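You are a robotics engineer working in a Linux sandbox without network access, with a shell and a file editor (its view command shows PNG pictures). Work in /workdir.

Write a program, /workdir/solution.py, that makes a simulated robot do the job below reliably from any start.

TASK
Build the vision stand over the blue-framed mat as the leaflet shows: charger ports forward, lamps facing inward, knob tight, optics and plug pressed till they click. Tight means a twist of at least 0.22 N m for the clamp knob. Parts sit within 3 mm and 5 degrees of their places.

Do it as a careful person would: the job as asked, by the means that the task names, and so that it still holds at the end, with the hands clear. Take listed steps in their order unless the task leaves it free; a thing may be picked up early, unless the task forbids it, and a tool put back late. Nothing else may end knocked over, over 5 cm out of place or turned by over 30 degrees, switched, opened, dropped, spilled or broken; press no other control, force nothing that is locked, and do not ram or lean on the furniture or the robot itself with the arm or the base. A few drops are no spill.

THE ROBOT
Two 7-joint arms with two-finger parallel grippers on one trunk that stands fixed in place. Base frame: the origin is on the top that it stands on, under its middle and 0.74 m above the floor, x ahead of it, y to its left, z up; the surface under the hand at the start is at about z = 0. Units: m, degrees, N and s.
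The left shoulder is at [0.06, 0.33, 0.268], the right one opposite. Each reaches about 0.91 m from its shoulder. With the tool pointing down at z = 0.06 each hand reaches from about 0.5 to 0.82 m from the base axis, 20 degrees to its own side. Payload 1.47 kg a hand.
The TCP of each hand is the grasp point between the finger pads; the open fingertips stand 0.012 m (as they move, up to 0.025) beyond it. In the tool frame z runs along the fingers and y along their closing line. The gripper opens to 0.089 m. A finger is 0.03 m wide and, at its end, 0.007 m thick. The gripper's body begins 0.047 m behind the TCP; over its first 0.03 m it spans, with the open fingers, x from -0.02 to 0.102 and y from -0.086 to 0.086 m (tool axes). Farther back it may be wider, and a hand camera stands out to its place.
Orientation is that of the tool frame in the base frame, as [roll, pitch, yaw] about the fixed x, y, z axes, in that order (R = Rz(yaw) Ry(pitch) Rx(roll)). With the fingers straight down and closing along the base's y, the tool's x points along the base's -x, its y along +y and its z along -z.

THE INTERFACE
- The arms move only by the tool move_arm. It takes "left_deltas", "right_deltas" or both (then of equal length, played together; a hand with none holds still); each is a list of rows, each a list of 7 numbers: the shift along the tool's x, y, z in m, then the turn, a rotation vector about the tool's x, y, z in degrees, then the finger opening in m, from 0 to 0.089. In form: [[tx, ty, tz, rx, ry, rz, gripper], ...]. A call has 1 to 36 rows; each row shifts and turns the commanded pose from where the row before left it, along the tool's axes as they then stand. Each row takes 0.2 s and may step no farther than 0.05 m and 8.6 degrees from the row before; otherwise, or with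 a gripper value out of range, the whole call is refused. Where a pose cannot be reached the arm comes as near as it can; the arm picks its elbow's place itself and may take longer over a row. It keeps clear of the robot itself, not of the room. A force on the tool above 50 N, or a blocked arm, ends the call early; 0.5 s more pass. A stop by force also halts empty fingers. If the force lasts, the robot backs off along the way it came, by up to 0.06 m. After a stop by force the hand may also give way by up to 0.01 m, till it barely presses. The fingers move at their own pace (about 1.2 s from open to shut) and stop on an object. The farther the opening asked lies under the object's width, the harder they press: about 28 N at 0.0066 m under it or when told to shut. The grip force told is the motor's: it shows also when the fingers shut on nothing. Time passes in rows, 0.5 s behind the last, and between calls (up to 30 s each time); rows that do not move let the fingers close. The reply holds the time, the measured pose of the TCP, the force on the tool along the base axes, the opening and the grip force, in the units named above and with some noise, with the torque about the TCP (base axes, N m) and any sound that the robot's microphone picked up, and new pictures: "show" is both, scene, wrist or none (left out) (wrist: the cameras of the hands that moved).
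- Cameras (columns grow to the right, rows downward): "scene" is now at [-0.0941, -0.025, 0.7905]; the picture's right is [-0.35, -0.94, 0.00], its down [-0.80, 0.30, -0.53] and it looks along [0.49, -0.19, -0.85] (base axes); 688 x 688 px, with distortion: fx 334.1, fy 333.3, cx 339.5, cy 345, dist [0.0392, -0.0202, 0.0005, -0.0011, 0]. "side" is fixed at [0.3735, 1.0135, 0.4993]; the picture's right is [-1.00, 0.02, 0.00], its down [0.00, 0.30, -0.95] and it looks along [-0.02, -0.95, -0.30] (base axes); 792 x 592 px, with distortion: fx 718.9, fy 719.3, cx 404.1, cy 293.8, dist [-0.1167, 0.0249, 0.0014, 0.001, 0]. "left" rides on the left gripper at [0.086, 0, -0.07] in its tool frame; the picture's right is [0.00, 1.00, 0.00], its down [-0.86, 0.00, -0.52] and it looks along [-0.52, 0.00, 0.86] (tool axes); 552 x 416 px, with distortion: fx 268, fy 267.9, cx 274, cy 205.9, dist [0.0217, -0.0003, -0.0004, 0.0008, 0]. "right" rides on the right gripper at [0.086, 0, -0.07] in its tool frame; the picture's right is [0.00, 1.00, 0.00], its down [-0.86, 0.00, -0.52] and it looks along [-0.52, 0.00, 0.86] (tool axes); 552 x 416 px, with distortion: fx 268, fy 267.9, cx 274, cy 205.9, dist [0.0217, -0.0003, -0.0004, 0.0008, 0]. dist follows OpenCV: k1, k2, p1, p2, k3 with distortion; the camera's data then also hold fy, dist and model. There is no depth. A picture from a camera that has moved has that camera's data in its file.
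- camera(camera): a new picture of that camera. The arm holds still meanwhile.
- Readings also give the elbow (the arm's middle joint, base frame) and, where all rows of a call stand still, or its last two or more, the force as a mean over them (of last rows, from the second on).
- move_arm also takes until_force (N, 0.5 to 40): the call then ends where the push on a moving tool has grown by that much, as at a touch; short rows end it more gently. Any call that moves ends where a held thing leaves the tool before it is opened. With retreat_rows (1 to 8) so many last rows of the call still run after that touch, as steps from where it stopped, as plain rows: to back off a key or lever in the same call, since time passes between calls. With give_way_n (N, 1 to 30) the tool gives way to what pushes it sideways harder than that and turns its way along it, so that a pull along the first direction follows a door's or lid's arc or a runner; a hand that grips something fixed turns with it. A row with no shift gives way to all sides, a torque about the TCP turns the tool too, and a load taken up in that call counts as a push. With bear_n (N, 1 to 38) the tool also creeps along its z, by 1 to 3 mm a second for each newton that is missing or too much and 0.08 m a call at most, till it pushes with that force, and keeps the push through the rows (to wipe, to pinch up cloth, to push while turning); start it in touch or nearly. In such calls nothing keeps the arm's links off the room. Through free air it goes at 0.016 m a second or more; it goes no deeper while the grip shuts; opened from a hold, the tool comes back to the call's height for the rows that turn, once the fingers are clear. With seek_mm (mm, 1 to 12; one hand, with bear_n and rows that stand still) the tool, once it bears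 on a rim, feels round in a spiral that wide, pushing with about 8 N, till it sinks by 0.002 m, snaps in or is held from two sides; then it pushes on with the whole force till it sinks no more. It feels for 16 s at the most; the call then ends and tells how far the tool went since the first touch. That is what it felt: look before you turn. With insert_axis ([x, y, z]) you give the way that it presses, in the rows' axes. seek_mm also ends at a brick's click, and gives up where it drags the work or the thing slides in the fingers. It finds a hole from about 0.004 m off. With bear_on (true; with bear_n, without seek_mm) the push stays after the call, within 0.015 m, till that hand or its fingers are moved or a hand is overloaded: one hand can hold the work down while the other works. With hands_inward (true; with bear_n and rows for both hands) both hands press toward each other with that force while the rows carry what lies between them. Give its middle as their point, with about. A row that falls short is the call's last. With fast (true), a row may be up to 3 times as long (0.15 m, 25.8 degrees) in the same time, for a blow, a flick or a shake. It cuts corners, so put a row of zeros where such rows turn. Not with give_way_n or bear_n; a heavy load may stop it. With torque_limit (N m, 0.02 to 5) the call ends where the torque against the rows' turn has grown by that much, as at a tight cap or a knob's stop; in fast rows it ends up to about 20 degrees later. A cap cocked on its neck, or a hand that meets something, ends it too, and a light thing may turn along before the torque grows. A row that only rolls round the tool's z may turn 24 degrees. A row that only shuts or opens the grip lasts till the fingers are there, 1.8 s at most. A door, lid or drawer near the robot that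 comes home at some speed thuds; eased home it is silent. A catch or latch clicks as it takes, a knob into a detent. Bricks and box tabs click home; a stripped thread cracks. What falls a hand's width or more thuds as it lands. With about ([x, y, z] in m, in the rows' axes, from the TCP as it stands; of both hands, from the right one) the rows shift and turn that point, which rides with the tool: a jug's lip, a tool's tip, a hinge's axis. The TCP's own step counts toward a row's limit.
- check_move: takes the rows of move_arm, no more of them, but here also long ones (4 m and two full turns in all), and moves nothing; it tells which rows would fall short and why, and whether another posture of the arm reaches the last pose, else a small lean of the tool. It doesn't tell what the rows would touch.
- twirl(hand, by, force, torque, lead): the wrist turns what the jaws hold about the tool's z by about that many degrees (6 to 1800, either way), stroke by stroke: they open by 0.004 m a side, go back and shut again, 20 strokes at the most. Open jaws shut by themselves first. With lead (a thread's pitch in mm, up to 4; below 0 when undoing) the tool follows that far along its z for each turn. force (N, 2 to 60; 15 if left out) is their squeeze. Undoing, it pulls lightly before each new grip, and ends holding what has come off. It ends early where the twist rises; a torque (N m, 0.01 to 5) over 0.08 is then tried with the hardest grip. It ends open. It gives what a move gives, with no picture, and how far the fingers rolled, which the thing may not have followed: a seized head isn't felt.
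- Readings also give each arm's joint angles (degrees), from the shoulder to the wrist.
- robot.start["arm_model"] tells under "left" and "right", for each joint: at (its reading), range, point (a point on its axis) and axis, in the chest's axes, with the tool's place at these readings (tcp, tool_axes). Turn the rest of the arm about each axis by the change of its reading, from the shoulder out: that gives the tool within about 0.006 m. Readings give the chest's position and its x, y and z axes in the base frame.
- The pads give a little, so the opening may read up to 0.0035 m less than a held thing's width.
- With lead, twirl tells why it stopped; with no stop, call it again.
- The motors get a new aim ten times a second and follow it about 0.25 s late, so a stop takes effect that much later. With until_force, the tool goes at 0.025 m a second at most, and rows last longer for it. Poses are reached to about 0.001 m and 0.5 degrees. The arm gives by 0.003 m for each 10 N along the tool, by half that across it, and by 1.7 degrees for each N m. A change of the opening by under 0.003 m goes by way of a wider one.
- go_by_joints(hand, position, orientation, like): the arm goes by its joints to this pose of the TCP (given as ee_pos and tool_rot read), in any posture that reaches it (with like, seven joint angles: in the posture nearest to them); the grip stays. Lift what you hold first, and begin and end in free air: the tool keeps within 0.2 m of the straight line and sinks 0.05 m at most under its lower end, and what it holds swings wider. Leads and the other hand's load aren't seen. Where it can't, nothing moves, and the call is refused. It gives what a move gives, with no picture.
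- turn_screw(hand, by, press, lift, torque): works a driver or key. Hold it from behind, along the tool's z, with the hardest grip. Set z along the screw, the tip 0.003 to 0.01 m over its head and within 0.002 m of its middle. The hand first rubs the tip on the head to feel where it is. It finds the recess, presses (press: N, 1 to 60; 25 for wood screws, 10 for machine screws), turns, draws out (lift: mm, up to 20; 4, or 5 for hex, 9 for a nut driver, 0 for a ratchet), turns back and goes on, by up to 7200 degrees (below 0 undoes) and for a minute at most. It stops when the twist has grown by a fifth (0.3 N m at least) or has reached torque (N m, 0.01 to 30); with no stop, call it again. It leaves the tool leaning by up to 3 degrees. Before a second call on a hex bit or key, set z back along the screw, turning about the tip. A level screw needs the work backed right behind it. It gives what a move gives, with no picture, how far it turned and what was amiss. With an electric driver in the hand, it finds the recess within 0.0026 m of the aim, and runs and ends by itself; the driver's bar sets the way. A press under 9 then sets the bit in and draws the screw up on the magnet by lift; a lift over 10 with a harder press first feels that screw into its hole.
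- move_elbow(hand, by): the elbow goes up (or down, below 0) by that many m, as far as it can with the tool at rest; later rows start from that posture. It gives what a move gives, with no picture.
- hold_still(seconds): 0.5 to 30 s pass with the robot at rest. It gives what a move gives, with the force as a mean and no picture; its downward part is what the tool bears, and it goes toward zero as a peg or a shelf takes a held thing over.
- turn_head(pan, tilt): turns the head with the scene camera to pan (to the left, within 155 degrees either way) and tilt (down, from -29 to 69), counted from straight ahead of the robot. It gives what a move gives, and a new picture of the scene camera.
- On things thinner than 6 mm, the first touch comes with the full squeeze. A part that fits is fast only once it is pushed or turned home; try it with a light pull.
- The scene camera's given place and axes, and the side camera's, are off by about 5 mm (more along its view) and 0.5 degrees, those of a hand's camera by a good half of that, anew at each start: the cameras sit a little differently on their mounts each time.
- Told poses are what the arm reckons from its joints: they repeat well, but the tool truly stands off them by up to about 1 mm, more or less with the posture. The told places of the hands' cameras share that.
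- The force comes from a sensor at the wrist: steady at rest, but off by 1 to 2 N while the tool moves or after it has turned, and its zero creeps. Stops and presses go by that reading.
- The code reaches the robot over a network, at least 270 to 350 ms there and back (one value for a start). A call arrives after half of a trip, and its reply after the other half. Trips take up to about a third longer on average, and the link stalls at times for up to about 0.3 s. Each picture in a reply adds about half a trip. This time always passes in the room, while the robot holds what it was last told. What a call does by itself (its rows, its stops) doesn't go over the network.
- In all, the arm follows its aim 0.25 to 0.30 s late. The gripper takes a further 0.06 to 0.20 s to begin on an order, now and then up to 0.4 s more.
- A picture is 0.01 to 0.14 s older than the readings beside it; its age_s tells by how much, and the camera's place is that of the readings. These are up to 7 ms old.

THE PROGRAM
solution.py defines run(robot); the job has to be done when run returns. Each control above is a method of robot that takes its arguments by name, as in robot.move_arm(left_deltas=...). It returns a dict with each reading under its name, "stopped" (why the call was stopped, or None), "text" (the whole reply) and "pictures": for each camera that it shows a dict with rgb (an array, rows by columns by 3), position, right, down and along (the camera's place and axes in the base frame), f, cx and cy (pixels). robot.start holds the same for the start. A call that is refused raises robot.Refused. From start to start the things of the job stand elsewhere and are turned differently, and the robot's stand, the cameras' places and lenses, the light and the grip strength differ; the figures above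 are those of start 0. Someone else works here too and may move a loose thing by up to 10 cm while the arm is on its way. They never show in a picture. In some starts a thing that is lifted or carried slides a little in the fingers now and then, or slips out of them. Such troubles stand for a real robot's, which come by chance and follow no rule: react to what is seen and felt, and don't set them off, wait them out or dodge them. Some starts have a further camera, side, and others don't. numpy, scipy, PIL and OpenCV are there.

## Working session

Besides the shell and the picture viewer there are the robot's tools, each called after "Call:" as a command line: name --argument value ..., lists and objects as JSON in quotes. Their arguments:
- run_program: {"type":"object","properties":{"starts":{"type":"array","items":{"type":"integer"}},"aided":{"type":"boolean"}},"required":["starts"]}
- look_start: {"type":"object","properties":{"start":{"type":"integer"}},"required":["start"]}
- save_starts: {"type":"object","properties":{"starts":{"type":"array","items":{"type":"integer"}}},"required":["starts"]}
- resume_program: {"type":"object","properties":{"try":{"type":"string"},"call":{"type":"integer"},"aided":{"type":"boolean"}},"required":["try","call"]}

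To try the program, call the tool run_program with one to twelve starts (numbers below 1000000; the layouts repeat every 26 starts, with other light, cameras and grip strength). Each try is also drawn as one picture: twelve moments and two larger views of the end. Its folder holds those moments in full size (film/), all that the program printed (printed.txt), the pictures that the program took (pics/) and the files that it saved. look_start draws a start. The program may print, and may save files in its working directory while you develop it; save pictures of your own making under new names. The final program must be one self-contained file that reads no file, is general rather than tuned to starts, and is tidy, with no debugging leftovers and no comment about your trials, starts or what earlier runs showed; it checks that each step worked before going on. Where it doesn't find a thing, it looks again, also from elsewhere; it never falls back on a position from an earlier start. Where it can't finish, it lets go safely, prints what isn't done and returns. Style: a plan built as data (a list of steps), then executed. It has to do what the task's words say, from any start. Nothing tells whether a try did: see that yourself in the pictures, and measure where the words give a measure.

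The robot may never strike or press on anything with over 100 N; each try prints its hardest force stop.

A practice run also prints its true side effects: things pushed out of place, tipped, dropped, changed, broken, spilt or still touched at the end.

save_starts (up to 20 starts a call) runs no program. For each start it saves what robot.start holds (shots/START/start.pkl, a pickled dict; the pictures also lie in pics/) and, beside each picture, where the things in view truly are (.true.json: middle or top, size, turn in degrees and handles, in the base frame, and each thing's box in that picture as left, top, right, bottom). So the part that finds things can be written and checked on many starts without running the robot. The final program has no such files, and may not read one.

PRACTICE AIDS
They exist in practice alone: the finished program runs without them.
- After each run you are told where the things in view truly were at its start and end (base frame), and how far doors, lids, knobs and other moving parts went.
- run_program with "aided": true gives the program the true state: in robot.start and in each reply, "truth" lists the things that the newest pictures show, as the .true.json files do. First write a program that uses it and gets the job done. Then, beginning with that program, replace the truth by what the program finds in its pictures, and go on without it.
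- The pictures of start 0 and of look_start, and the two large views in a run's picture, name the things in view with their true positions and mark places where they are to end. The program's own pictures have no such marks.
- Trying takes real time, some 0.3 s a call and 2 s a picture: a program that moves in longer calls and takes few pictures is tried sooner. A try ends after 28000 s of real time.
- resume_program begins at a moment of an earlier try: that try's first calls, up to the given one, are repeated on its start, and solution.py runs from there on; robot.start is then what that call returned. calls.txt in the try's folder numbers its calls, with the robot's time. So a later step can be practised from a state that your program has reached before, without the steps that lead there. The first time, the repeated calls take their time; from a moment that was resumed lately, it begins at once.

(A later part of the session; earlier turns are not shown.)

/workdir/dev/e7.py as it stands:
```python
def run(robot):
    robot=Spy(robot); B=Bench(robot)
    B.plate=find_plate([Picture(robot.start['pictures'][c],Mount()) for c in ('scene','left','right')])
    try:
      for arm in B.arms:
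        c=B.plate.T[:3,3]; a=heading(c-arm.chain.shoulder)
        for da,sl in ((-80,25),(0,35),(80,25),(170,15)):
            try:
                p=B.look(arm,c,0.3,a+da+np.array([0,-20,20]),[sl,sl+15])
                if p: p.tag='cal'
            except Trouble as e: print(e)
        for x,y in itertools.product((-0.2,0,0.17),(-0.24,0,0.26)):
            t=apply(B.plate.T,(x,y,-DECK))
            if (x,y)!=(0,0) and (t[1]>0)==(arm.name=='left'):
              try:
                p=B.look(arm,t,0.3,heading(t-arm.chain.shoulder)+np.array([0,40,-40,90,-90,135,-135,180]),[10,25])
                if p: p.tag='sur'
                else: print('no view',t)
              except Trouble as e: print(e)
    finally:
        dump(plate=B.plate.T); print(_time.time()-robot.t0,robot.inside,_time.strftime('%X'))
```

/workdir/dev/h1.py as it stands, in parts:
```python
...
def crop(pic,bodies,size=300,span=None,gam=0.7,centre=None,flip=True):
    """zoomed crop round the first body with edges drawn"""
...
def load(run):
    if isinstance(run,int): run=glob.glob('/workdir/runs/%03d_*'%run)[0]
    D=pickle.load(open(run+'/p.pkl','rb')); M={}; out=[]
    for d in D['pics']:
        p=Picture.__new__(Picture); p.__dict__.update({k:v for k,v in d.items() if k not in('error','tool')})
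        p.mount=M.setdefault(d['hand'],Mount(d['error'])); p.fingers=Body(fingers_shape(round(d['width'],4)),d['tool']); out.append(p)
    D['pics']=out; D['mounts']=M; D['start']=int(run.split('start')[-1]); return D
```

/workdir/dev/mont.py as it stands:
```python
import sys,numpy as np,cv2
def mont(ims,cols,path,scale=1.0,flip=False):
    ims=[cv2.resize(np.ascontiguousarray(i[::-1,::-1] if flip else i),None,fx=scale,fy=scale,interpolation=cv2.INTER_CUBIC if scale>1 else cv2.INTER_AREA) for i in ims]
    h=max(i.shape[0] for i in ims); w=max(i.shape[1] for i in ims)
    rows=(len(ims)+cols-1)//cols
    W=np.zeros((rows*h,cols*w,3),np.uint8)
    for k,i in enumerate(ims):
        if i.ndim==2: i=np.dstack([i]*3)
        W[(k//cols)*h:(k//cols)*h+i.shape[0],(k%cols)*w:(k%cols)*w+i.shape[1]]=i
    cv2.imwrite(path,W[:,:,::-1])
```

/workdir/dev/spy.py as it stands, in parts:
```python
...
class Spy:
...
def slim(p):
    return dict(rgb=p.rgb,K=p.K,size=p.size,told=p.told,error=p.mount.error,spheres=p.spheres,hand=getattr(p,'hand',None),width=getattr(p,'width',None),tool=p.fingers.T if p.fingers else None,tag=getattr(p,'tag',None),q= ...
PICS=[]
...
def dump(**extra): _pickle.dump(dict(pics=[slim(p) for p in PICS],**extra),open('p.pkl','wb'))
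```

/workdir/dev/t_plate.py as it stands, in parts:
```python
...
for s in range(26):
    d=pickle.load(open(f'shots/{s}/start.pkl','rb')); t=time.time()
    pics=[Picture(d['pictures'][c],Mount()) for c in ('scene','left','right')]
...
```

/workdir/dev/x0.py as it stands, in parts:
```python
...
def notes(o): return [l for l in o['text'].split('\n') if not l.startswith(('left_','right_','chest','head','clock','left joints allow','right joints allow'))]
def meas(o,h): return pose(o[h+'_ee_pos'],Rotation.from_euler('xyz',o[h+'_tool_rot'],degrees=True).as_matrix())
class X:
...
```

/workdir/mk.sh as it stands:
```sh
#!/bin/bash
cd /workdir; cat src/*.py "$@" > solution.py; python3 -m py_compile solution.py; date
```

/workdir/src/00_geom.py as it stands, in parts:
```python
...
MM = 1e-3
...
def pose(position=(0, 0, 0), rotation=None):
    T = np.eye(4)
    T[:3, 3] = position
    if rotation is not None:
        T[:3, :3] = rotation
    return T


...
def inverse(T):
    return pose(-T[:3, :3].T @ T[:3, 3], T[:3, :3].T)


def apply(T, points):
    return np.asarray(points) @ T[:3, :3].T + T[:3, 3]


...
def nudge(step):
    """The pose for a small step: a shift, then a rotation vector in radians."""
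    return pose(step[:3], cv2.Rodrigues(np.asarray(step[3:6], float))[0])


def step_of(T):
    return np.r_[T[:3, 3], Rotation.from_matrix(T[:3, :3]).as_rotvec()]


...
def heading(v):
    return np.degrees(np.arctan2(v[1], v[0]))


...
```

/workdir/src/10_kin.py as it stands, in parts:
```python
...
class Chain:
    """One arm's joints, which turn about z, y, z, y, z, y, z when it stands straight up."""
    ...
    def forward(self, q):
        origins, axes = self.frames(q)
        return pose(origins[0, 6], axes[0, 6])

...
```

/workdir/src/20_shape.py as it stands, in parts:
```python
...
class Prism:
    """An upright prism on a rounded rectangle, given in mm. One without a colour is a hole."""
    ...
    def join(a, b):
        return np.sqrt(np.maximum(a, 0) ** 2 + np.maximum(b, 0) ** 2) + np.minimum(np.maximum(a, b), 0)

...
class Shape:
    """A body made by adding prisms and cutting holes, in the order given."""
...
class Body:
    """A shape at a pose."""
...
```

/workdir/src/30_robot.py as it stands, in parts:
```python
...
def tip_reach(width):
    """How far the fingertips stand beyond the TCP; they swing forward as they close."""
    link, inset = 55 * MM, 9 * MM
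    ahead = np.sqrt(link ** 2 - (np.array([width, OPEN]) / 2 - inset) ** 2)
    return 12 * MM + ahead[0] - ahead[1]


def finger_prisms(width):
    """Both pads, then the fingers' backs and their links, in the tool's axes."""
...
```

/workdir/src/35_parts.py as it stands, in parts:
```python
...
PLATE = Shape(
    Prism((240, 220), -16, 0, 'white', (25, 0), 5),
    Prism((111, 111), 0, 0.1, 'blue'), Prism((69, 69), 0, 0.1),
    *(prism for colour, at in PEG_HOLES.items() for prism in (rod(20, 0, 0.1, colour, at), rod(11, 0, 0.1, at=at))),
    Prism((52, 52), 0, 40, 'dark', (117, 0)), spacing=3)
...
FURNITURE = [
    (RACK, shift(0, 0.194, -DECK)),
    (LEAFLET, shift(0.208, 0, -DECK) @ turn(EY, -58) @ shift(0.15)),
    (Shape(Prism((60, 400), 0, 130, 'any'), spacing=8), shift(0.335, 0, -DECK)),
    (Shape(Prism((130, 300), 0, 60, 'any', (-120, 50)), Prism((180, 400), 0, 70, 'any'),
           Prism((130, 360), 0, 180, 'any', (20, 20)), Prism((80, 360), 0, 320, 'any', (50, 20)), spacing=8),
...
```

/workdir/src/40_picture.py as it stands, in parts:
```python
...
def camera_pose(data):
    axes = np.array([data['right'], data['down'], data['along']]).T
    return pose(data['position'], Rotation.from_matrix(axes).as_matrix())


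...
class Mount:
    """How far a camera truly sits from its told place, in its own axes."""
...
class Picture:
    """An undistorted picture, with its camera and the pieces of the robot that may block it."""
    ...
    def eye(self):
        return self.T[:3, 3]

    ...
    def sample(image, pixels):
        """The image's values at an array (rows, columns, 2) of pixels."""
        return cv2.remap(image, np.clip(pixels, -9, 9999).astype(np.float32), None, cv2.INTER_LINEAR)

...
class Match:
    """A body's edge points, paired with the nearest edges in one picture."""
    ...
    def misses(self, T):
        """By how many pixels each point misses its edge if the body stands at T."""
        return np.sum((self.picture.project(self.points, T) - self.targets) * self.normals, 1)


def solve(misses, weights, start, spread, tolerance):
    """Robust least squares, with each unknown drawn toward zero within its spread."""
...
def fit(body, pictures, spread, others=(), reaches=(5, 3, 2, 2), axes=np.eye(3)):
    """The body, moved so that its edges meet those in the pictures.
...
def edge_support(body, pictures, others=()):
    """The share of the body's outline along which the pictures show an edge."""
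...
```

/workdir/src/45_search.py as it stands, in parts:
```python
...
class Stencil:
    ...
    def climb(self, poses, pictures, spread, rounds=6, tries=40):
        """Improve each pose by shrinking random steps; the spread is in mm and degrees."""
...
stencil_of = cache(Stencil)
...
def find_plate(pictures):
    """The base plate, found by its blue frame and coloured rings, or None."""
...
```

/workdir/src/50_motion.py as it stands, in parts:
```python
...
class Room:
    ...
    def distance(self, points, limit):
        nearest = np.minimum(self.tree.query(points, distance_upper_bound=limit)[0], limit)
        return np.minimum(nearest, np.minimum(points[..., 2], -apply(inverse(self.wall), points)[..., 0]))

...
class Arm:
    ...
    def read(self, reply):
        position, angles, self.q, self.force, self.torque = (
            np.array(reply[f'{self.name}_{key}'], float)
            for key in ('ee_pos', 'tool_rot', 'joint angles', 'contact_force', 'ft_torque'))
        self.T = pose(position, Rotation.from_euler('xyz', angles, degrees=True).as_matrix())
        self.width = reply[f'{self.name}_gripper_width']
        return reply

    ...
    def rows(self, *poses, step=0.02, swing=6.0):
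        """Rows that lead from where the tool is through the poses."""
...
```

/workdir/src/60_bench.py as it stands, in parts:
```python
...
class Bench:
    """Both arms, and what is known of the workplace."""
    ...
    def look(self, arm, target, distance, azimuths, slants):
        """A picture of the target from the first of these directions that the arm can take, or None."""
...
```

```bash
cd /workdir; for s in 3 5 20; do grep go_by runs/009_start$s/log.txt | grep -B1 REFUSED | sed 's/F \[.*w//'; done; cat runs/009_start*/log.txt | grep -o 'dq[0-9]*' | tr '\n' ' '
cat > dev/t_cal.py <<'E'
exec(open('dev/h1.py').read())
ims=[]
for run in sorted(glob.glob('runs/009_*')):
    D=load(run); plate=Body(PLATE,D['plate']); pics=[p for p in D['pics'] if p.tag=='cal']
    for h in ('left','right'):
        ps=[p for p in pics if p.hand==h]
        if not ps: continue
        own=[]
        for p in ps:
            T,s=stencil_of(PLATE).climb(plate.T[None],[p],(6,6,0,0,0,1.5))
            b=fit(Body(PLATE,T[0]),[p],(9,9,9,2,2,2),reaches=(6,4,2,2)); own.append(b)
        M=[Match(b,p,2) for b,p in zip(own,ps)]; mt=ps[0].mount
        def miss(x):
            mt.error=nudge(x[:6]); T=plate.T@nudge(x[6:12])@np.diag([1+x[12]]*3+[1])
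            return np.concatenate([m.misses(T) for m in M])
        x=np.zeros(13)
        for tol in (20,5,1,1): x=solve(miss,np.concatenate([m.weights for m in M]),x,[.005]*3+[.01]*3+[.1]*3+[1e-4,1e-4,.1,.1],tol)
        r=miss(x)
        f=ps[0].fingers; 
        print(run[-8:],h,len(ps),'mount',x[:3]*1e3,np.degrees(x[3:6]),'plate',(plate.T@nudge(x[6:12]))[:3,3]*1e3,'scale %.4f'%x[12],'res %.2f'%np.median(abs(r)),'own %.2f'%np.median(abs(M[0].misses(own[0].T))))
        if h=='right':
            P=plate.T@nudge(x[6:12])
            if len(ims)<2: ims.append(crop(ps[0],[Body(PLATE,P),f]+[Body(s,P@T) for s,T in FURNITURE[:2]],900,0.27))
mont(ims,2,'pics/a.png')
E
python3 dev/t_cal.py
```

```text
  #25 go_by_joints r  t 60.5 p [350.2 -47.4 215.4]  88.9 0.1  dq1 q[ 52 -22  -7 146  -9  41  17]
  #27 go_by_joints r  REFUSED [ 38.45 -97.05 -14.59 173.43 -20.25 100.22  59.5 ] it found no way there; nothing moved
  #27 go_by_joints r  t 63.4 p [346.7 -44.8 215.1]  88.8 0.1  dq1 q[ 53 -22  -7 146  -9  41  17]
  #29 go_by_joints r  REFUSED [ 51.28 -97.2   -7.12 174.77  -4.7   96.8  -24.5 ] it found no way there; nothing moved
  #17 go_by_joints r  t 38.6 p [ 126.8 -633.9  199.7]  88.8 0.1  dq0 q[  -3  -30  -66  131  -22   86 -157]
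  #19 go_by_joints r  REFUSED [ -5.76 -98.08 -22.71 171.55 -29.63 104.14  73.5 ] it found no way there; nothing moved
dq1 dq6 dq2 dq1 dq1 dq6 dq4 dq3 dq0 dq2 dq0 dq0 dq1 dq2 dq2 dq1 dq1 dq1 dq3 dq3 dq3 dq2 dq16 dq0 dq1 dq1 dq1 dq1 dq1 dq0 dq2 dq1 dq1 dq1 dq0 dq1 dq0 dq1 dq2 dq1 dq1 dq6 dq1 dq0 dq1 dq1 dq1 dq0 dq1 dq2 dq1 dq2 dq3 dq1 dq1 dq0 dq1 dq0 dq1 dq1 dq2 _start20 left 1 mount [ 0.   -0.01 -0.01] [ 0.24 -0.19 -0.11] plate [ 337.92 -405.16   13.64] scale -0.0018 res 0.21 own 1.14
_start20 right 4 mount [ 2.8  -2.43 -0.11] [0.03 0.19 0.03] plate [ 336.43 -404.4    15.57] scale 0.0060 res 0.25 own 2.85
9_start3 left 4 mount [ 0.76 -0.99  2.73] [-0.26  0.04  0.14] plate [335.29 -55.19  15.62] scale -0.0116 res 0.24 own 0.86
9_start3 right 4 mount [-2.68  1.92  0.67] [ 0.05  0.09 -0.65] plate [336.2  -54.21  16.89] scale -0.0052 res 0.25 own 1.15
9_start5 left 4 mount [-1.94  2.46 -0.65] [-0.04 -0.18  0.37] plate [333.92 -54.17  15.5 ] scale -0.0147 res 0.22 own 2.38
9_start5 right 4 mount [-4.07  0.19  0.11] [ 0.02  0.28 -0.64] plate [334.3  -55.16  15.43] scale -0.0093 res 0.25 own 1.45
```

View /workdir/pics/a.png

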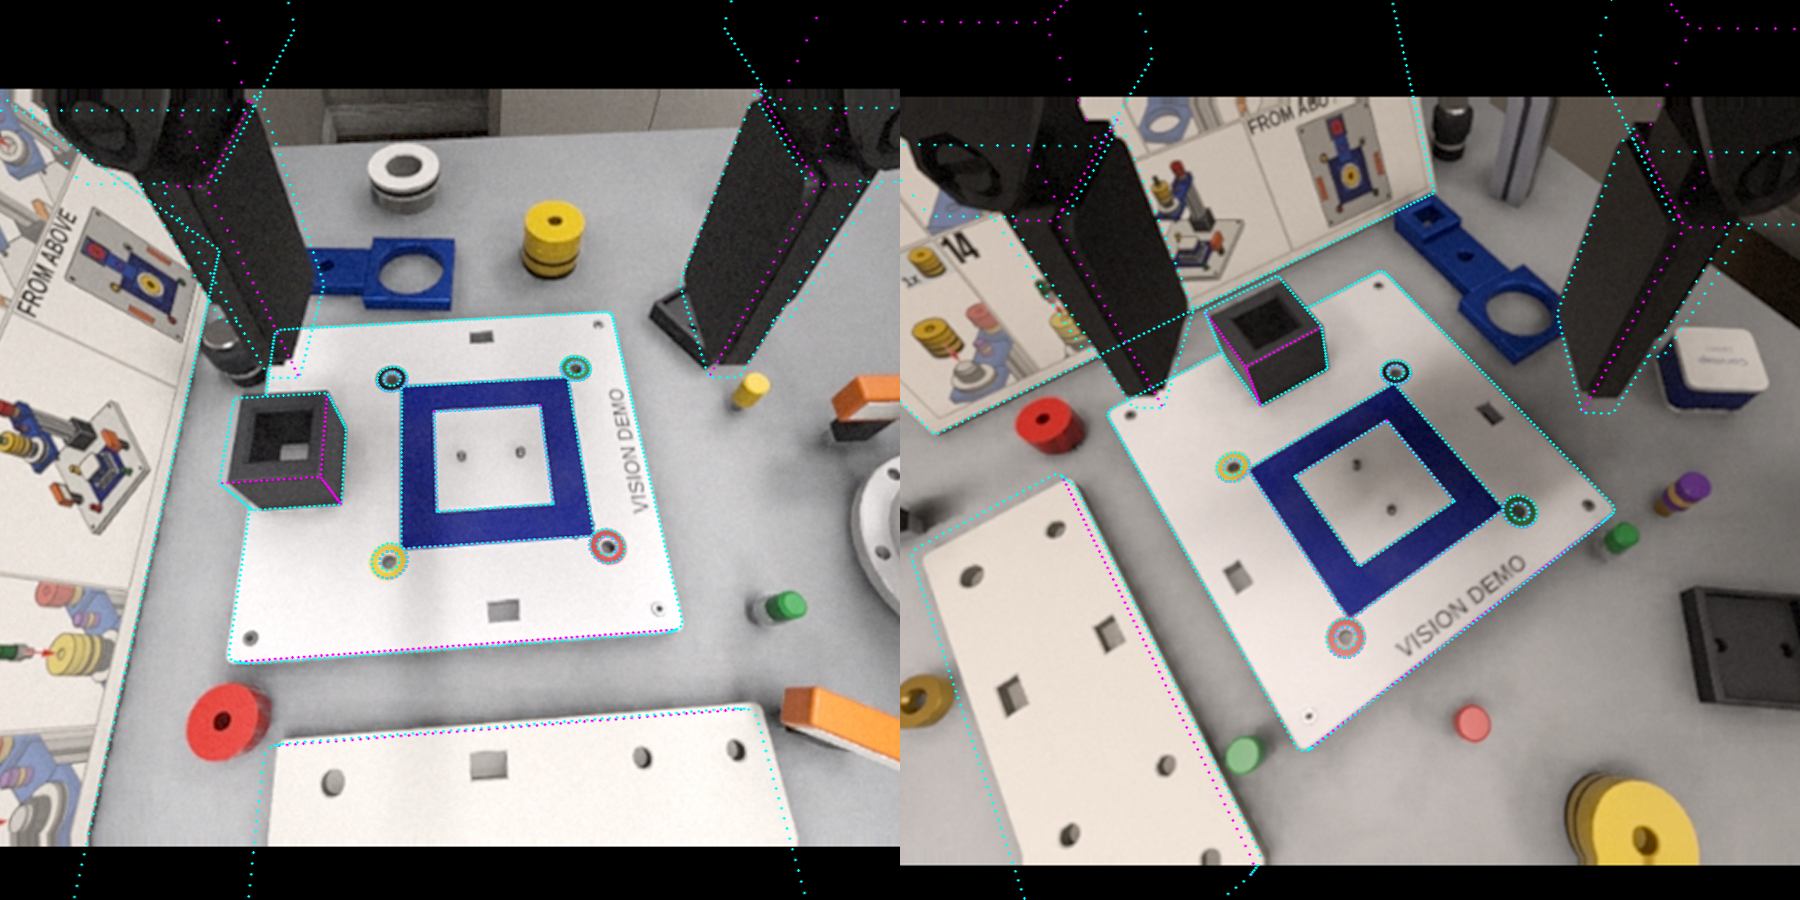

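```bash
cd /workdir; cat > dev/t_fing.py <<'E'
exec(open('dev/h1.py').read())
def pads(w,PW=31,PT=6.5,dz=0): 
    tip=tip_reach(w)/MM+dz
    return Shape(*[Prism((PW,PT),tip-41,tip,'dark',(0,s*(w/MM/2+PT/2))) for s in (1,-1)],*finger_prisms(w)[2:4])
ims=[]
for s in (3,5,20,1,2):
    d=pickle.load(open(f'shots/{s}/start.pkl','rb'))
    for h in ('left','right'):
        T=pose(d[h+'_ee_pos'],Rotation.from_euler('xyz',d[h+'_tool_rot'],degrees=True).as_matrix())
        p=Picture(d['pictures'][h],Mount()); b=Body(pads(d[h+'_gripper_width']),T)
        f=fit(b,[p],(5,5,5,0,0,0),reaches=(16,10,6,3,2,2))
        print(s,h,(inverse(T)@p.told)[:3,3]*1e3,'mount from fingers',-p.told[:3,:3].T@(f.T-T)[:3,3]*1e3,round(edge_support(f,[p]),2))
        if s in(3,20) and h=='right': ims+=[crop(p,[f],450,0.022,0.5,apply(T,(0,y,0))) for y in (0.048,-0.048)]
mont(ims,4,'pics/a.png')
E
python3 dev/t_fing.py
```

```text
3 left [ 85.5   -0.38 -69.6 ] mount from fingers [ 0.66 -0.7   1.11] 0.42
3 right [ 85.1    0.43 -69.5 ] mount from fingers [-2.3   0.38  2.15] 0.48
5 left [ 86.9    0.28 -69.6 ] mount from fingers [-3.45  3.01 -1.1 ] 0.41
5 right [ 86.8   -0.23 -69.5 ] mount from fingers [-2.31  0.85  0.06] 0.52
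20 left [ 85.4   -0.28 -69.8 ] mount from fingers [-2.38 -0.83  0.87] 0.43
20 right [ 85.5   0.5 -69.2] mount from fingers [ 2.38 -1.49  1.23] 0.42
1 left [ 86.1   -0.53 -69.9 ] mount from fingers [ 3.75 -0.09  2.11] 0.51
1 right [ 85.8  -0.3 -69.3] mount from fingers [-0.65  0.22 -0.4 ] 0.41
2 left [ 86.5   0.9 -69.7] mount from fingers [-0.27  0.39 -1.59] 0.48
2 right [ 87.08   0.22 -69.35] mount from fingers [-0.34  2.46  3.96] 0.51
```

View /workdir/pics/a.png

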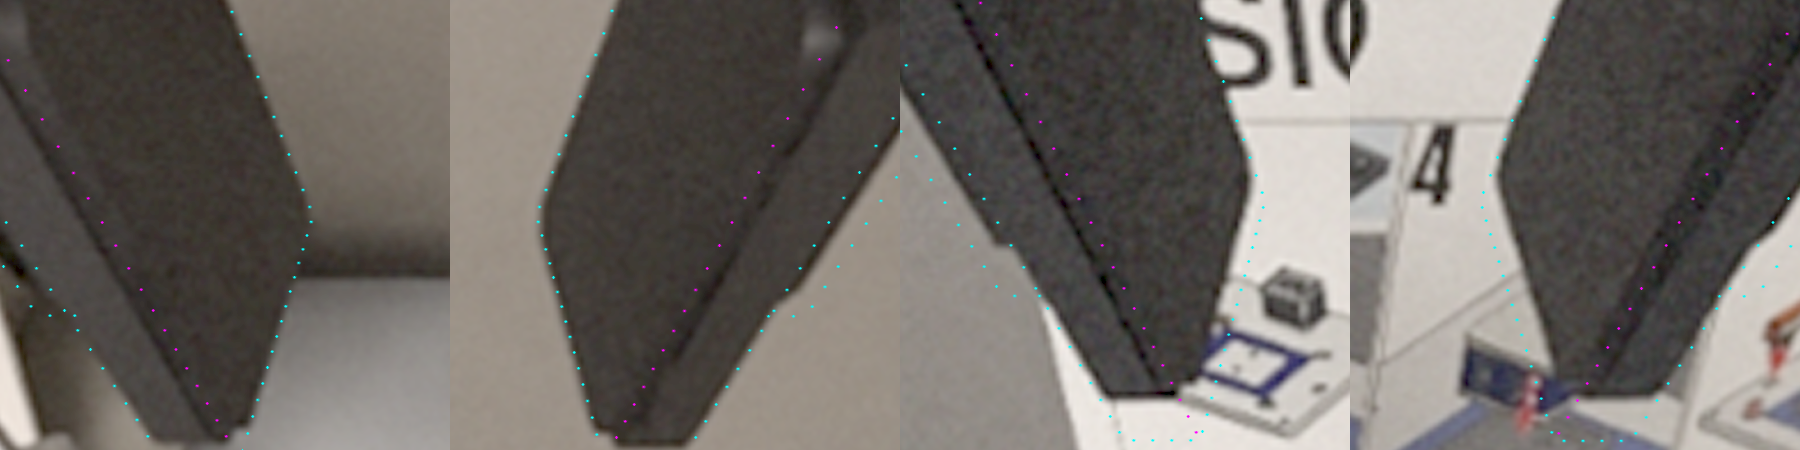

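```bash
cd /workdir; python3 - <<'E'
exec(open('dev/h1.py').read())
P=pickle.load(open('runs/004_start3/p.pkl','rb'))
N=pose((0.086,0,-0.07),Rotation.from_matrix(np.array([[0,1,0],[-0.8557,0,-0.5174],[-0.5174,0,0.8557]]).T).as_matrix())
for p in P[::2]:
    M=inverse(pose(p['tcp'],p['R']))@camera_pose(p)
    print(p['hand'],M[:3,3]*1e3,np.degrees(step_of(M@inverse(N))[3:]),p['R']@(M[:3,3]-[.086,0,-.0695])*1e3,p['tcp'])
E
```

```text
left [ 85.79   0.05 -70.63] [-0.01  0.23 -0.12] [ 0.73 -0.22  0.87] [0.52 0.18 0.07]
left [ 85.74  -0.17 -69.46] [-0.06  0.06 -0.01] [ 0.18 -0.25  0.07] [0.47 0.19 0.08]
left [ 85.63   0.19 -69.89] [-0.04  0.14 -0.14] [ 0.43 -0.02  0.37] [0.51 0.08 0.04]
left [ 85.41  -0.3  -69.33] [ 0.15 -0.08  0.05] [ 0.2  -0.48 -0.44] [0.41 0.18 0.03]
left [ 85.4   -0.37 -69.41] [-0.11  0.15 -0.11] [ 0.32 -0.61  0.17] [0.38 0.2  0.05]
left [ 85.33   0.41 -69.91] [-0.01  0.12 -0.1 ] [ 0.69 -0.38  0.4 ] [ 0.21 -0.04  0.05]
left [ 85.38   0.28 -69.86] [-0.06  0.04 -0.08] [ 0.56 -0.4   0.35] [ 0.24 -0.17  0.06]
left [ 85.7    0.71 -70.01] [-0.    0.01 -0.01] [ 0.72 -0.3   0.5 ] [ 0.13 -0.06  0.08]
left [ 85.66   0.45 -69.87] [ 0.04  0.08 -0.11] [ 0.62 -0.17  0.21] [ 0.29 -0.07  0.2 ]
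right [ 86.12  -0.55 -69.35] [ 0.06 -0.24 -0.08] [ 0.39 -0.43 -0.06] [ 0.29 -0.26  0.04]
right [ 85.81  -0.95 -69.39] [-0.12 -0.03 -0.01] [ 0.93 -0.29 -0.06] [ 0.28 -0.29  0.06]
right [ 86.61  -1.37 -69.76] [ 0.03  0.15 -0.05] [1.44 0.42 0.25] [ 0.13 -0.16  0.05]
right [ 85.34   0.12 -69.18] [ 0.38 -0.24  0.09] [ 0.23  0.33 -0.62] [ 0.39 -0.05  0.07]
right [ 86.03  -0.39 -69.19] [-0.14  0.11 -0.06] [ 0.36 -0.19 -0.29] [ 0.34 -0.09  0.06]
```

```bash
cd /workdir; sed -i '/turn(EX, slant) @ turn(EX, 180)/d' src/60_bench.py; sed -i "s/n=getattr(p,'n',None))/n=getattr(p,'n',None),extra=getattr(p,'extra',None))/" dev/spy.py; cat > dev/e8.py <<'E'
def run(robot):
    robot=Spy(robot); B=Bench(robot)
    B.plate=find_plate([Picture(robot.start['pictures'][c],Mount()) for c in ('scene','left','right')])
    try:
      for arm in B.arms:
        c=B.plate.T[:3,3]; a=heading(c-arm.chain.shoulder)
        for da,sl,d in ((-90,31,.2),(-45,31,.17),(0,31,.2),(0,31,.3),(0,55,.2),(0,10,.2),(45,45,.2),(90,31,.2),(135,31,.22),(175,25,.25),(-135,31,.22)):
            try:
                p=B.look(arm,c,d,a+da+np.array([0,-20,20]),[sl])
                if p:
                    p.tag='cal'; T0=arm.T; arm.read(robot.hold_still(seconds=0.5)); p.extra=(T0,arm.T,arm.q)
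            except Trouble as e: print(e)
    finally:
        dump(plate=B.plate.T); print(_time.time()-robot.t0,robot.inside,_time.strftime('%X'))
E
./mk.sh dev/spy.py dev/e8.py
```

```text
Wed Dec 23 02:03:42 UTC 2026
```

Call:
run_program --starts '[3,8]'

```text
start 3: the program ran to its end; ended at 134 s after 75 calls; force stops 0; side effects: none; picture: runs/010_start3/film.png
truly, at the start (base frame, m): corner peg middle [0.203, -0.02, 0.015], turned 42.0 degrees; corner peg middle [0.255, 0.075, 0.015], turned -43.0 degrees; corner peg middle [0.139, 0.11, 0.015], turned -18.0 degrees; corner peg middle [0.513, 0.002, 0.015], turned 42.0 degrees; side lamp middle [0.48, 0.189, 0.032], turned -17.0 degrees; side lamp middle [0.206, 0.185, 0.032], turned 131.0 degrees; part nest middle [0.141, -0.171, 0.008], turned -40.0 degrees; demo charger middle [0.275, -0.293, 0.015], turned 53.0 degrees; column middle [0.504, -0.322, 0.085], turned 111.0 degrees; camera arm middle [0.444, -0.23, 0.01], turned -90.0 degrees; clamp collar middle [0.376, 0.204, 0.005], turned 33.0 degrees; clamp knob middle [0.492, 0.088, 0.011], turned -93.0 degrees; ring light middle [0.024, -0.226, 0.014], turned 158.0 degrees; lens middle [0.581, -0.313, 0.021], turned 35.0 degrees; camera middle [0.128, -0.049, 0.019], turned 12.0 degrees; radio plug middle [0.227, -0.147, 0.018], turned 63.0 degrees
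truly, at the end (base frame, m): corner peg middle [0.203, -0.02, 0.015], turned 42.0 degrees; corner peg middle [0.255, 0.075, 0.015], turned -43.0 degrees; corner peg middle [0.139, 0.11, 0.015], turned -18.0 degrees; corner peg middle [0.513, 0.002, 0.015], turned 42.0 degrees; side lamp middle [0.48, 0.189, 0.032], turned -17.0 degrees; side lamp middle [0.206, 0.185, 0.032], turned 131.0 degrees; part nest middle [0.141, -0.171, 0.008], turned -40.0 degrees; demo charger middle [0.275, -0.293, 0.015], turned 53.0 degrees; column middle [0.504, -0.322, 0.085], turned 111.0 degrees; camera arm middle [0.444, -0.23, 0.01], turned -90.0 degrees; clamp collar middle [0.376, 0.204, 0.005], turned 33.0 degrees; clamp knob middle [0.492, 0.088, 0.011], turned -93.0 degrees; ring light middle [0.024, -0.226, 0.014], turned 158.0 degrees; lens middle [0.581, -0.313, 0.021], turned 35.0 degrees; camera middle [0.128, -0.049, 0.019], turned 12.0 degrees; radio plug middle [0.227, -0.147, 0.018], turned 63.0 degrees
83.02676296234131 77.48065328598022 02:05:19

start 8: the program ran to its end; ended at 137 s after 78 calls; force stops 0; side effects: none; picture: runs/010_start8/film.png
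truly, at the start (base frame, m): corner peg middle [0.158, -0.003, 0.015], turned 84.0 degrees; corner peg middle [0.171, 0.189, 0.015], turned -147.0 degrees; corner peg middle [0.066, 0.068, 0.015], turned -115.0 degrees; corner peg middle [0.107, 0.029, 0.015], turned 164.0 degrees; side lamp middle [0.124, -0.053, 0.032], turned 96.0 degrees; side lamp middle [0.148, -0.23, 0.032], turned -3.0 degrees; part nest middle [0.477, -0.335, 0.008], turned 88.0 degrees; demo charger middle [0.166, -0.309, 0.015], turned -80.0 degrees; column middle [0.562, -0.344, 0.085], turned 176.0 degrees; camera arm middle [0.358, -0.232, 0.01], turned -94.0 degrees; clamp collar middle [0.307, 0.215, 0.005], turned -103.0 degrees; clamp knob middle [0.23, 0.201, 0.011], turned 16.0 degrees; ring light middle [0.296, -0.35, 0.014], turned -49.0 degrees; lens middle [0.371, -0.348, 0.021], turned 1.0 degrees; camera middle [0.081, -0.239, 0.019], turned -93.0 degrees; radio plug middle [0.118, 0.137, 0.018], turned 14.0 degrees
truly, at the end (base frame, m): corner peg middle [0.158, -0.003, 0.015], turned 84.0 degrees; corner peg middle [0.171, 0.189, 0.015], turned -147.0 degrees; corner peg middle [0.066, 0.068, 0.015], turned -115.0 degrees; corner peg middle [0.107, 0.029, 0.015], turned 164.0 degrees; side lamp middle [0.124, -0.053, 0.032], turned 96.0 degrees; side lamp middle [0.148, -0.23, 0.032], turned -3.0 degrees; part nest middle [0.477, -0.335, 0.008], turned 88.0 degrees; demo charger middle [0.166, -0.309, 0.015], turned -80.0 degrees; column middle [0.562, -0.344, 0.085], turned 176.0 degrees; camera arm middle [0.358, -0.232, 0.01], turned -94.0 degrees; clamp collar middle [0.307, 0.215, 0.005], turned -103.0 degrees; clamp knob middle [0.23, 0.201, 0.011],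 turned 16.0 degrees; ring light middle [0.296, -0.35, 0.014], turned -49.0 degrees; lens middle [0.371, -0.348, 0.021], turned 1.0 degrees; camera middle [0.081, -0.239, 0.019], turned -93.0 degrees; radio plug middle [0.118, 0.137, 0.018], turned 14.0 degrees
84.91876029968262 79.32995557785034 02:05:23
```

```bash
cd /workdir; python3 - <<'E'
exec(open('dev/h1.py').read())
N=pose((0.086,0,-0.07),Rotation.from_matrix(np.array([[0,1,0],[-0.8557,0,-0.5174],[-0.5174,0,0.8557]]).T).as_matrix())
D=load('runs/010_start3'); st=pickle.load(open('shots/3/start.pkl','rb'))
for p in D['pics']:
    T0,T1,q=p.extra; M=inverse(T1)@p.told; C=Chain(st['arm_model'][p.hand],st['chest position'])
    print(p.hand[0],M[:3,3]*1e3,np.degrees(step_of(M@inverse(N))[3:]),'base',T1[:3,:3]@(M[:3,3]-[.086,0,-.0695])*1e3,'settle',(T1-T0)[:3,3]*1e3,'fk',(C.forward(q)-T1)[:3,3]*1e3)
E
```

```text
l [ 86.43   0.55 -69.8 ] [ 0.09  0.08 -0.12] base [ 0.67 -0.2   0.3 ] settle [0.2 0.1 0.1] fk [ 0.05 -0.47  0.33]
l [ 85.97   0.71 -69.4 ] [-0.02  0.08 -0.11] base [ 0.7  -0.14 -0.1 ] settle [ 0.3 -0.2  0.3] fk [ 0.42  0.02 -0.04]
l [ 85.55   0.41 -69.65] [-0.06  0.11 -0.11] base [ 0.59 -0.13  0.15] settle [-0.1 -0.1 -0.2] fk [-0.03 -0.24  0.19]
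l [ 85.59   0.34 -69.75] [-0.06  0.14 -0.1 ] base [ 0.52 -0.14  0.25] settle [ 0.  -0.1  0. ] fk [-0.51 -0.17 -0.07]
l [ 85.69   0.29 -69.28] [-0.09  0.11 -0.06] base [ 0.45 -0.13 -0.07] settle [0.1 0.  0.1] fk [-0.23 -0.07 -0.27]
l [ 85.55   0.28 -69.89] [ 0.02  0.14 -0.08] base [ 0.55 -0.29  0.2 ] settle [ 0.1 -0.1  0.3] fk [0.46 0.25 0.18]
l [ 85.47  -0.24 -69.83] [-0.07  0.1  -0.03] base [ 0.39 -0.3   0.45] settle [ 0.1 -0.1  0.2] fk [0.27 0.13 0.1 ]
l [ 86.06  -0.98 -69.8 ] [-0.14 -0.05 -0.09] base [ 0.53 -0.83  0.3 ] settle [-0.3  0.5 -0.3] fk [ 0.63 -0.25  0.3 ]
l [ 86.77  -0.97 -69.6 ] [-0.05 -0.11 -0.1 ] base [ 0.83 -0.92  0.1 ] settle [0.1 0.2 0.1] fk [ 0.14 -0.61 -0.1 ]
l [ 86.88  -0.45 -69.66] [ 0.03 -0.09 -0.12] base [ 0.83 -0.51  0.25] settle [-0.1 -0.5  0.1] fk [ 0.04 -0.26 -0.11]
l [ 86.93   0.02 -70.1 ] [ 0.06  0.   -0.1 ] base [ 0.91 -0.17  0.6 ] settle [-0.1 -0.1  0.3] fk [-0.09  0.28 -0.1 ]
r [ 85.87   0.91 -69.35] [-0.07  0.09 -0.08] base [ 0.74  0.54 -0.15] settle [ 0.8  0.  -0.1] fk [ 0.37 -0.19 -0.08]
r [ 85.61   0.01 -69.1 ] [-0.11 -0.01 -0.09] base [ 0.39  0.01 -0.4 ] settle [0.  0.  0.1] fk [-0.46 -0.36 -0.3 ]
r [ 85.4   -0.47 -69.25] [-0.01 -0.01 -0.05] base [ 0.76  0.09 -0.25] settle [0. 0. 0.] fk [0.32 0.25 0.17]
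r [ 85.65  -0.41 -69.35] [-0.09 -0.08 -0.13] base [ 0.54 -0.04 -0.15] settle [-0.9  0.3 -0.1] fk [ 0.17 -0.17  0.16]
r [ 86.02  -0.29 -69.08] [-0.11 -0.01  0.  ] base [ 0.31 -0.1  -0.4 ] settle [0.  0.2 0.1] fk [-0.01 -0.49 -0.39]
r [ 85.46  -0.32 -69.59] [-0.01  0.   -0.14] base [ 0.6   0.15 -0.11] settle [0.  0.2 0.2] fk [-0.07 -0.21 -0.28]
r [ 86.26  -0.85 -69.12] [ 0.02 -0.11 -0.08] base [ 0.85 -0.17 -0.43] settle [ 0.   0.1 -0.1] fk [0.18 0.28 0.21]
r [ 86.74  -0.8  -69.55] [ 0.08 -0.05 -0.18] base [1.09 0.03 0.05] settle [-0.2  0.2  0.2] fk [0.51 0.34 0.57]
r [ 87.03  -0.3  -69.25] [ 0.09 -0.03 -0.17] base [ 1.03  0.29 -0.25] settle [-0.5 -0.2  0.2] fk [-0.5   0.14 -0.3 ]
r [ 86.99   0.32 -69.15] [ 0.13  0.12 -0.17] base [ 0.99  0.4  -0.24] settle [ 0.2 -0.2  0.1] fk [0.39 0.18 0.15]
r [ 86.65   0.85 -69.5 ] [ 0.05  0.09 -0.15] base [0.85 0.65 0.  ] settle [0.1 0.1 0.2] fk [0.27 0.28 0.53]
```

```bash
cd /workdir; cat > dev/t_cal.py <<'E'
exec(open('dev/h1.py').read())
N=pose((0.086,0,-0.0695),Rotation.from_matrix(np.array([[0,1,0],[-0.8557,0,-0.5174],[-0.5174,0,0.8557]]).T).as_matrix())
for run in sorted(glob.glob('runs/010_*')):
    D=load(run); plate=Body(PLATE,D['plate']); pics=D['pics']
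    for h in ('left','right'):
        ps=[p for p in pics if p.hand==h]
        own=[]
        for p in ps:
            T,s=stencil_of(PLATE).climb(plate.T[None],[p],(6,6,0,0,0,1.5))
            b=fit(Body(PLATE,T[0]),[p],(9,9,9,2,2,2),reaches=(6,4,2,2)); own.append(b); p.t0=p.told
        M=[Match(b,p,2) for b,p in zip(own,ps)]; mt=ps[0].mount
        print('own',np.median(np.concatenate([abs(m.misses(b.T)) for m,b in zip(M,own)])))
        for mode in ('cam','tcp','camR_tcpP'):
            for p in ps:
                p.told=p.t0 if mode=='cam' else p.extra[1]@N if mode=='tcp' else pose(p.extra[1][:3,3],(p.t0@inverse(N))[:3,:3])@N
            def miss(x):
                mt.error=nudge(x[:6]); T=plate.T@nudge(x[6:12])@np.diag([1+x[12]]*3+[1])
                return np.concatenate([m.misses(T) for m in M])
            x=np.zeros(13)
            for tol in (20,5,1,1): x=solve(miss,np.concatenate([m.weights for m in M]),x,[.005]*3+[.01]*3+[.1]*3+[1e-2,1e-2,.1,.1],tol)
            r=miss(x); T=plate.T@nudge(x[6:12])@np.diag([1+x[12]]*3+[1])
            d=np.array([solve(lambda y:m.misses(pose(y)@T),m.weights,np.zeros(3),[.01]*3,1) for m in M])*1e3
            print(run[-7:],h,mode,'mount',x[:3]*1e3,np.degrees(x[3:6]),'plate',T[:3,3]*1e3,np.degrees(x[9:12]),'scale %.4f'%x[12],'res %.3f'%np.median(abs(r)),'sd',d.std(0))
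E
python3 dev/t_cal.py
```

```text
own 0.29321424663067797
_start3 left cam mount [-0.07  0.13 -1.26] [-0.09  0.16 -0.11] plate [335.24 -55.31  16.49] [ 0.14  0.02 -0.55] scale -0.0011 res 0.350 sd [0.22 0.17 0.19]
_start3 left tcp mount [-0.02  0.16 -0.81] [-0.05  0.18 -0.23] plate [334.66 -55.28  16.64] [ 0.02 -0.01 -0.52] scale -0.0054 res 0.339 sd [0.17 0.1  0.2 ]
_start3 left camR_tcpP mount [ 0.02 -0.03 -1.02] [-0.11  0.16 -0.2 ] plate [334.59 -55.06  16.6 ] [ 0.11  0.01 -0.46] scale -0.0042 res 0.347 sd [0.2  0.16 0.17]
own 0.30975860357285095
_start3 right cam mount [-1.38  1.4  -0.21] [ 0.01 -0.13 -0.18] plate [336.22 -54.41  16.05] [ 0.1   0.03 -0.42] scale 0.0019 res 0.385 sd [0.18 0.18 0.3 ]
_start3 right tcp mount [-1.81  1.28 -0.93] [ 0.02  0.02 -0.46] plate [335.4  -54.95  16.51] [-0.03 -0.01 -0.21] scale 0.0032 res 0.382 sd [0.12 0.17 0.32]
_start3 right camR_tcpP mount [-1.53  1.35 -0.79] [ 0.02 -0.06 -0.29] plate [335.4  -54.76  16.64] [ 0.08  0.01 -0.3 ] scale 0.0021 res 0.375 sd [0.12 0.15 0.29]
own 0.34305481612682276
_start8 left cam mount [ 1.13  3.72 -4.79] [ 0.33 -0.3   0.21] plate [285.78 -55.52  15.82] [-0.04  0.07  0.25] scale -0.0066 res 0.376 sd [0.1  0.08 0.16]
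_start8 left tcp mount [ 0.72  3.8  -5.59] [ 0.34 -0.2   0.08] plate [285.12 -55.26  16.34] [-0.04  0.    0.41] scale -0.0063 res 0.389 sd [0.13 0.16 0.17]
_start8 left camR_tcpP mount [ 0.61  3.81 -5.62] [ 0.32 -0.18  0.05] plate [285.03 -55.33  16.46] [-0.09  0.02  0.47] scale -0.0067 res 0.385 sd [0.1  0.15 0.19]
own 0.3100189268588911
_start8 right cam mount [ 0.62  3.39 -2.3 ] [ 0.17 -0.14  0.33] plate [284.91 -55.49  16.09] [-0.21  0.2  -0.05] scale -0.0044 res 0.382 sd [0.34 0.13 0.12]
_start8 right tcp mount [-0.23  3.09 -2.8 ] [0.14 0.06 0.11] plate [284.22 -56.    16.52] [-0.1   0.12  0.17] scale -0.0044 res 0.428 sd [0.54 0.13 0.27]
_start8 right camR_tcpP mount [-0.09  3.22 -2.91] [0.14 0.02 0.17] plate [284.18 -56.09  16.69] [-0.15  0.18  0.15] scale -0.0044 res 0.397 sd [0.5  0.11 0.23]
```

```bash
cd /workdir; cat >> dev/h1.py <<'E'
def measure(shape,obs,spread=(3,3,0,0,0,3),jit=0.3,prior=1.0,reach=2,masked=True,only=False,quiet=False):
    """obs: list of (T, pictures, others). Prints fitted prism dimensions."""
    K=len(shape.prisms); rows=[];res=[];W=[]; npic=sum(len(o[1]) for o in obs); n=6*K+6*len(obs)+3*npic+1; k=0
    for gi,(T,pics,others) in enumerate(obs):
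        for p in pics:
            m=Match(Body(shape,T),p,reach,others,masked); P=m.points; k+=1
            if not len(P): continue
            r=m.misses(T); G=np.array([(m.misses(T@pose(1e-4*e))-r)*10 for e in np.eye(3)]).T  # px per mm
            J=np.zeros((len(P),n)); done=np.zeros(len(P),bool)
            for i,pr in list(enumerate(shape.prisms))[::-1]:
                mid=np.full(len(P),(pr.top+pr.bottom)/2)
                on=(abs(pr.distance(P[:,0],P[:,1],mid))<1e-6)&(P[:,2]>pr.bottom-1e-6)&(P[:,2]<pr.top+1e-6)&~done; done|=on
                d=(P[:,:2]-pr.at)/pr.half; rod_=abs(pr.corner-pr.half[0])<1e-9
                J[on,6*i]=((G[:,0]*d[:,0]+rod_*G[:,1]*d[:,1])/2)[on]; J[on,6*i+1]=0 if rod_ else (G[:,1]*d[:,1]/2)[on]
                J[on,6*i+2]=G[on,0]*(pr.at[0]!=0); J[on,6*i+3]=G[on,1]*(pr.at[1]!=0)
                thin=pr.top-pr.bottom<0.3*MM
                J[on,6*i+4]=(G[:,2]*(abs(P[:,2]-pr.bottom)<1e-6))[on]*(not thin); J[on,6*i+5]=(G[:,2]*(abs(P[:,2]-pr.top)<1e-6))[on]*(not thin)
            pv=pose(apply(T,shape.middle))
            for a in range(6):
                e=np.zeros(6); e[a]=1e-4 if a<3 else np.radians(.1); J[:,6*K+6*gi+a]=(m.misses(pv@nudge(e)@inverse(pv)@T)-r)*10
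            o=6*K+6*len(obs)+3*(k-1); J[:,o:o+3]=G
            a,b=[p.sample(p.smooth,(m.targets+s*2*m.normals)[None])[0].mean(1) for s in(1,-1)]; J[:,-1]=(a-b)/(a+b+10)
            rows.append(J);res.append(r);W.append(m.weights*(m.bounding if only else 1))
    J=np.vstack(rows);r=np.concatenate(res);W=np.concatenate(W)
    sp=np.r_[[prior]*(6*K),list(spread)*len(obs),[jit]*(3*npic),1]+1e-6; x=np.zeros(n)
    for tol in (reach,reach,1,1,.7,.7,.7):
        w=W/(1+((r+J@x)/tol)**2)**2; H=J.T*w@J+np.diag(sp**-2); x=-np.linalg.solve(H,J.T*w@r)
    sd=np.sqrt(np.diag(np.linalg.inv(H)))
    print('res %.3f -> %.3f  bias %.2f'%(np.median(abs(r[W>.2])),np.median(abs((r+J@x)[W>.2])),x[-1]))
    if not quiet:
      for i,pr in enumerate(shape.prisms):
        v=np.r_[2*pr.half,pr.at,pr.bottom,pr.top]/MM
        print('  ',pr.colour,' '.join('%s %.4g>%.2f'%(nm,a,a+d) for nm,a,d,s in zip(('sx','sy','x','y','z0','z1'),v,x[6*i:],sd[6*i:]) if s<0.5*prior))
    return x
E
cat > dev/t_m.py <<'E'
exec(open('dev/h1.py').read())
obs=[]
for run in sorted(glob.glob('runs/010_*')):
    D=load(run); plate=Body(PLATE,D['plate'])
    for p in D['pics']:
        T,s=stencil_of(PLATE).climb(plate.T[None],[p],(6,6,0,0,0,1.5))
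        b=fit(Body(PLATE,T[0]),[p],(9,9,9,2,2,2),reaches=(6,4,2,2)); obs.append((b.T,[p],[]))
measure(PLATE,obs,(3,3,3,1,1,1))
for g in (1.5,2.2):
    for o in obs: p=o[1][0]; p.__dict__['smooth']=cv2.GaussianBlur((255*(p.rgb/255)**g).astype(np.float32),(0,0),0.7)
    measure(PLATE,obs,(3,3,3,1,1,1),quiet=True)
E
python3 dev/t_m.py
```

```text
res 0.301 -> 0.130  bias -0.60
   white sx 240>239.85 sy 220>219.79 x 25>25.03 z0 -16>-15.74 z1 0>-0.72
   blue sx 111>112.20 sy 111>112.24
   None sx 69>68.17 sy 69>68.21
   dark sx 20>20.89 x 62>62.25 y -62>-62.26
   None sx 11>11.15 x 62>62.12 y -62>-62.13
   yellow sx 20>20.58 x 62>62.21 y 62>62.14
   None sx 11>9.31 x 62>62.06 y 62>61.49
   green sx 20>20.87 x -62>-62.17 y -62>-62.23
   None sx 11>11.27 x -62>-62.20 y -62>-62.16
   red sx 20>20.74 x -62>-62.14 y 62>62.18
   None sx 11>11.28 x -62>-62.16 y 62>62.21
   dark sx 52>52.03 sy 52>53.72 x 117>115.68 z0 0>0.05 z1 40>41.20
res 0.386 -> 0.119  bias -0.31
res 0.507 -> 0.113  bias -0.10
```

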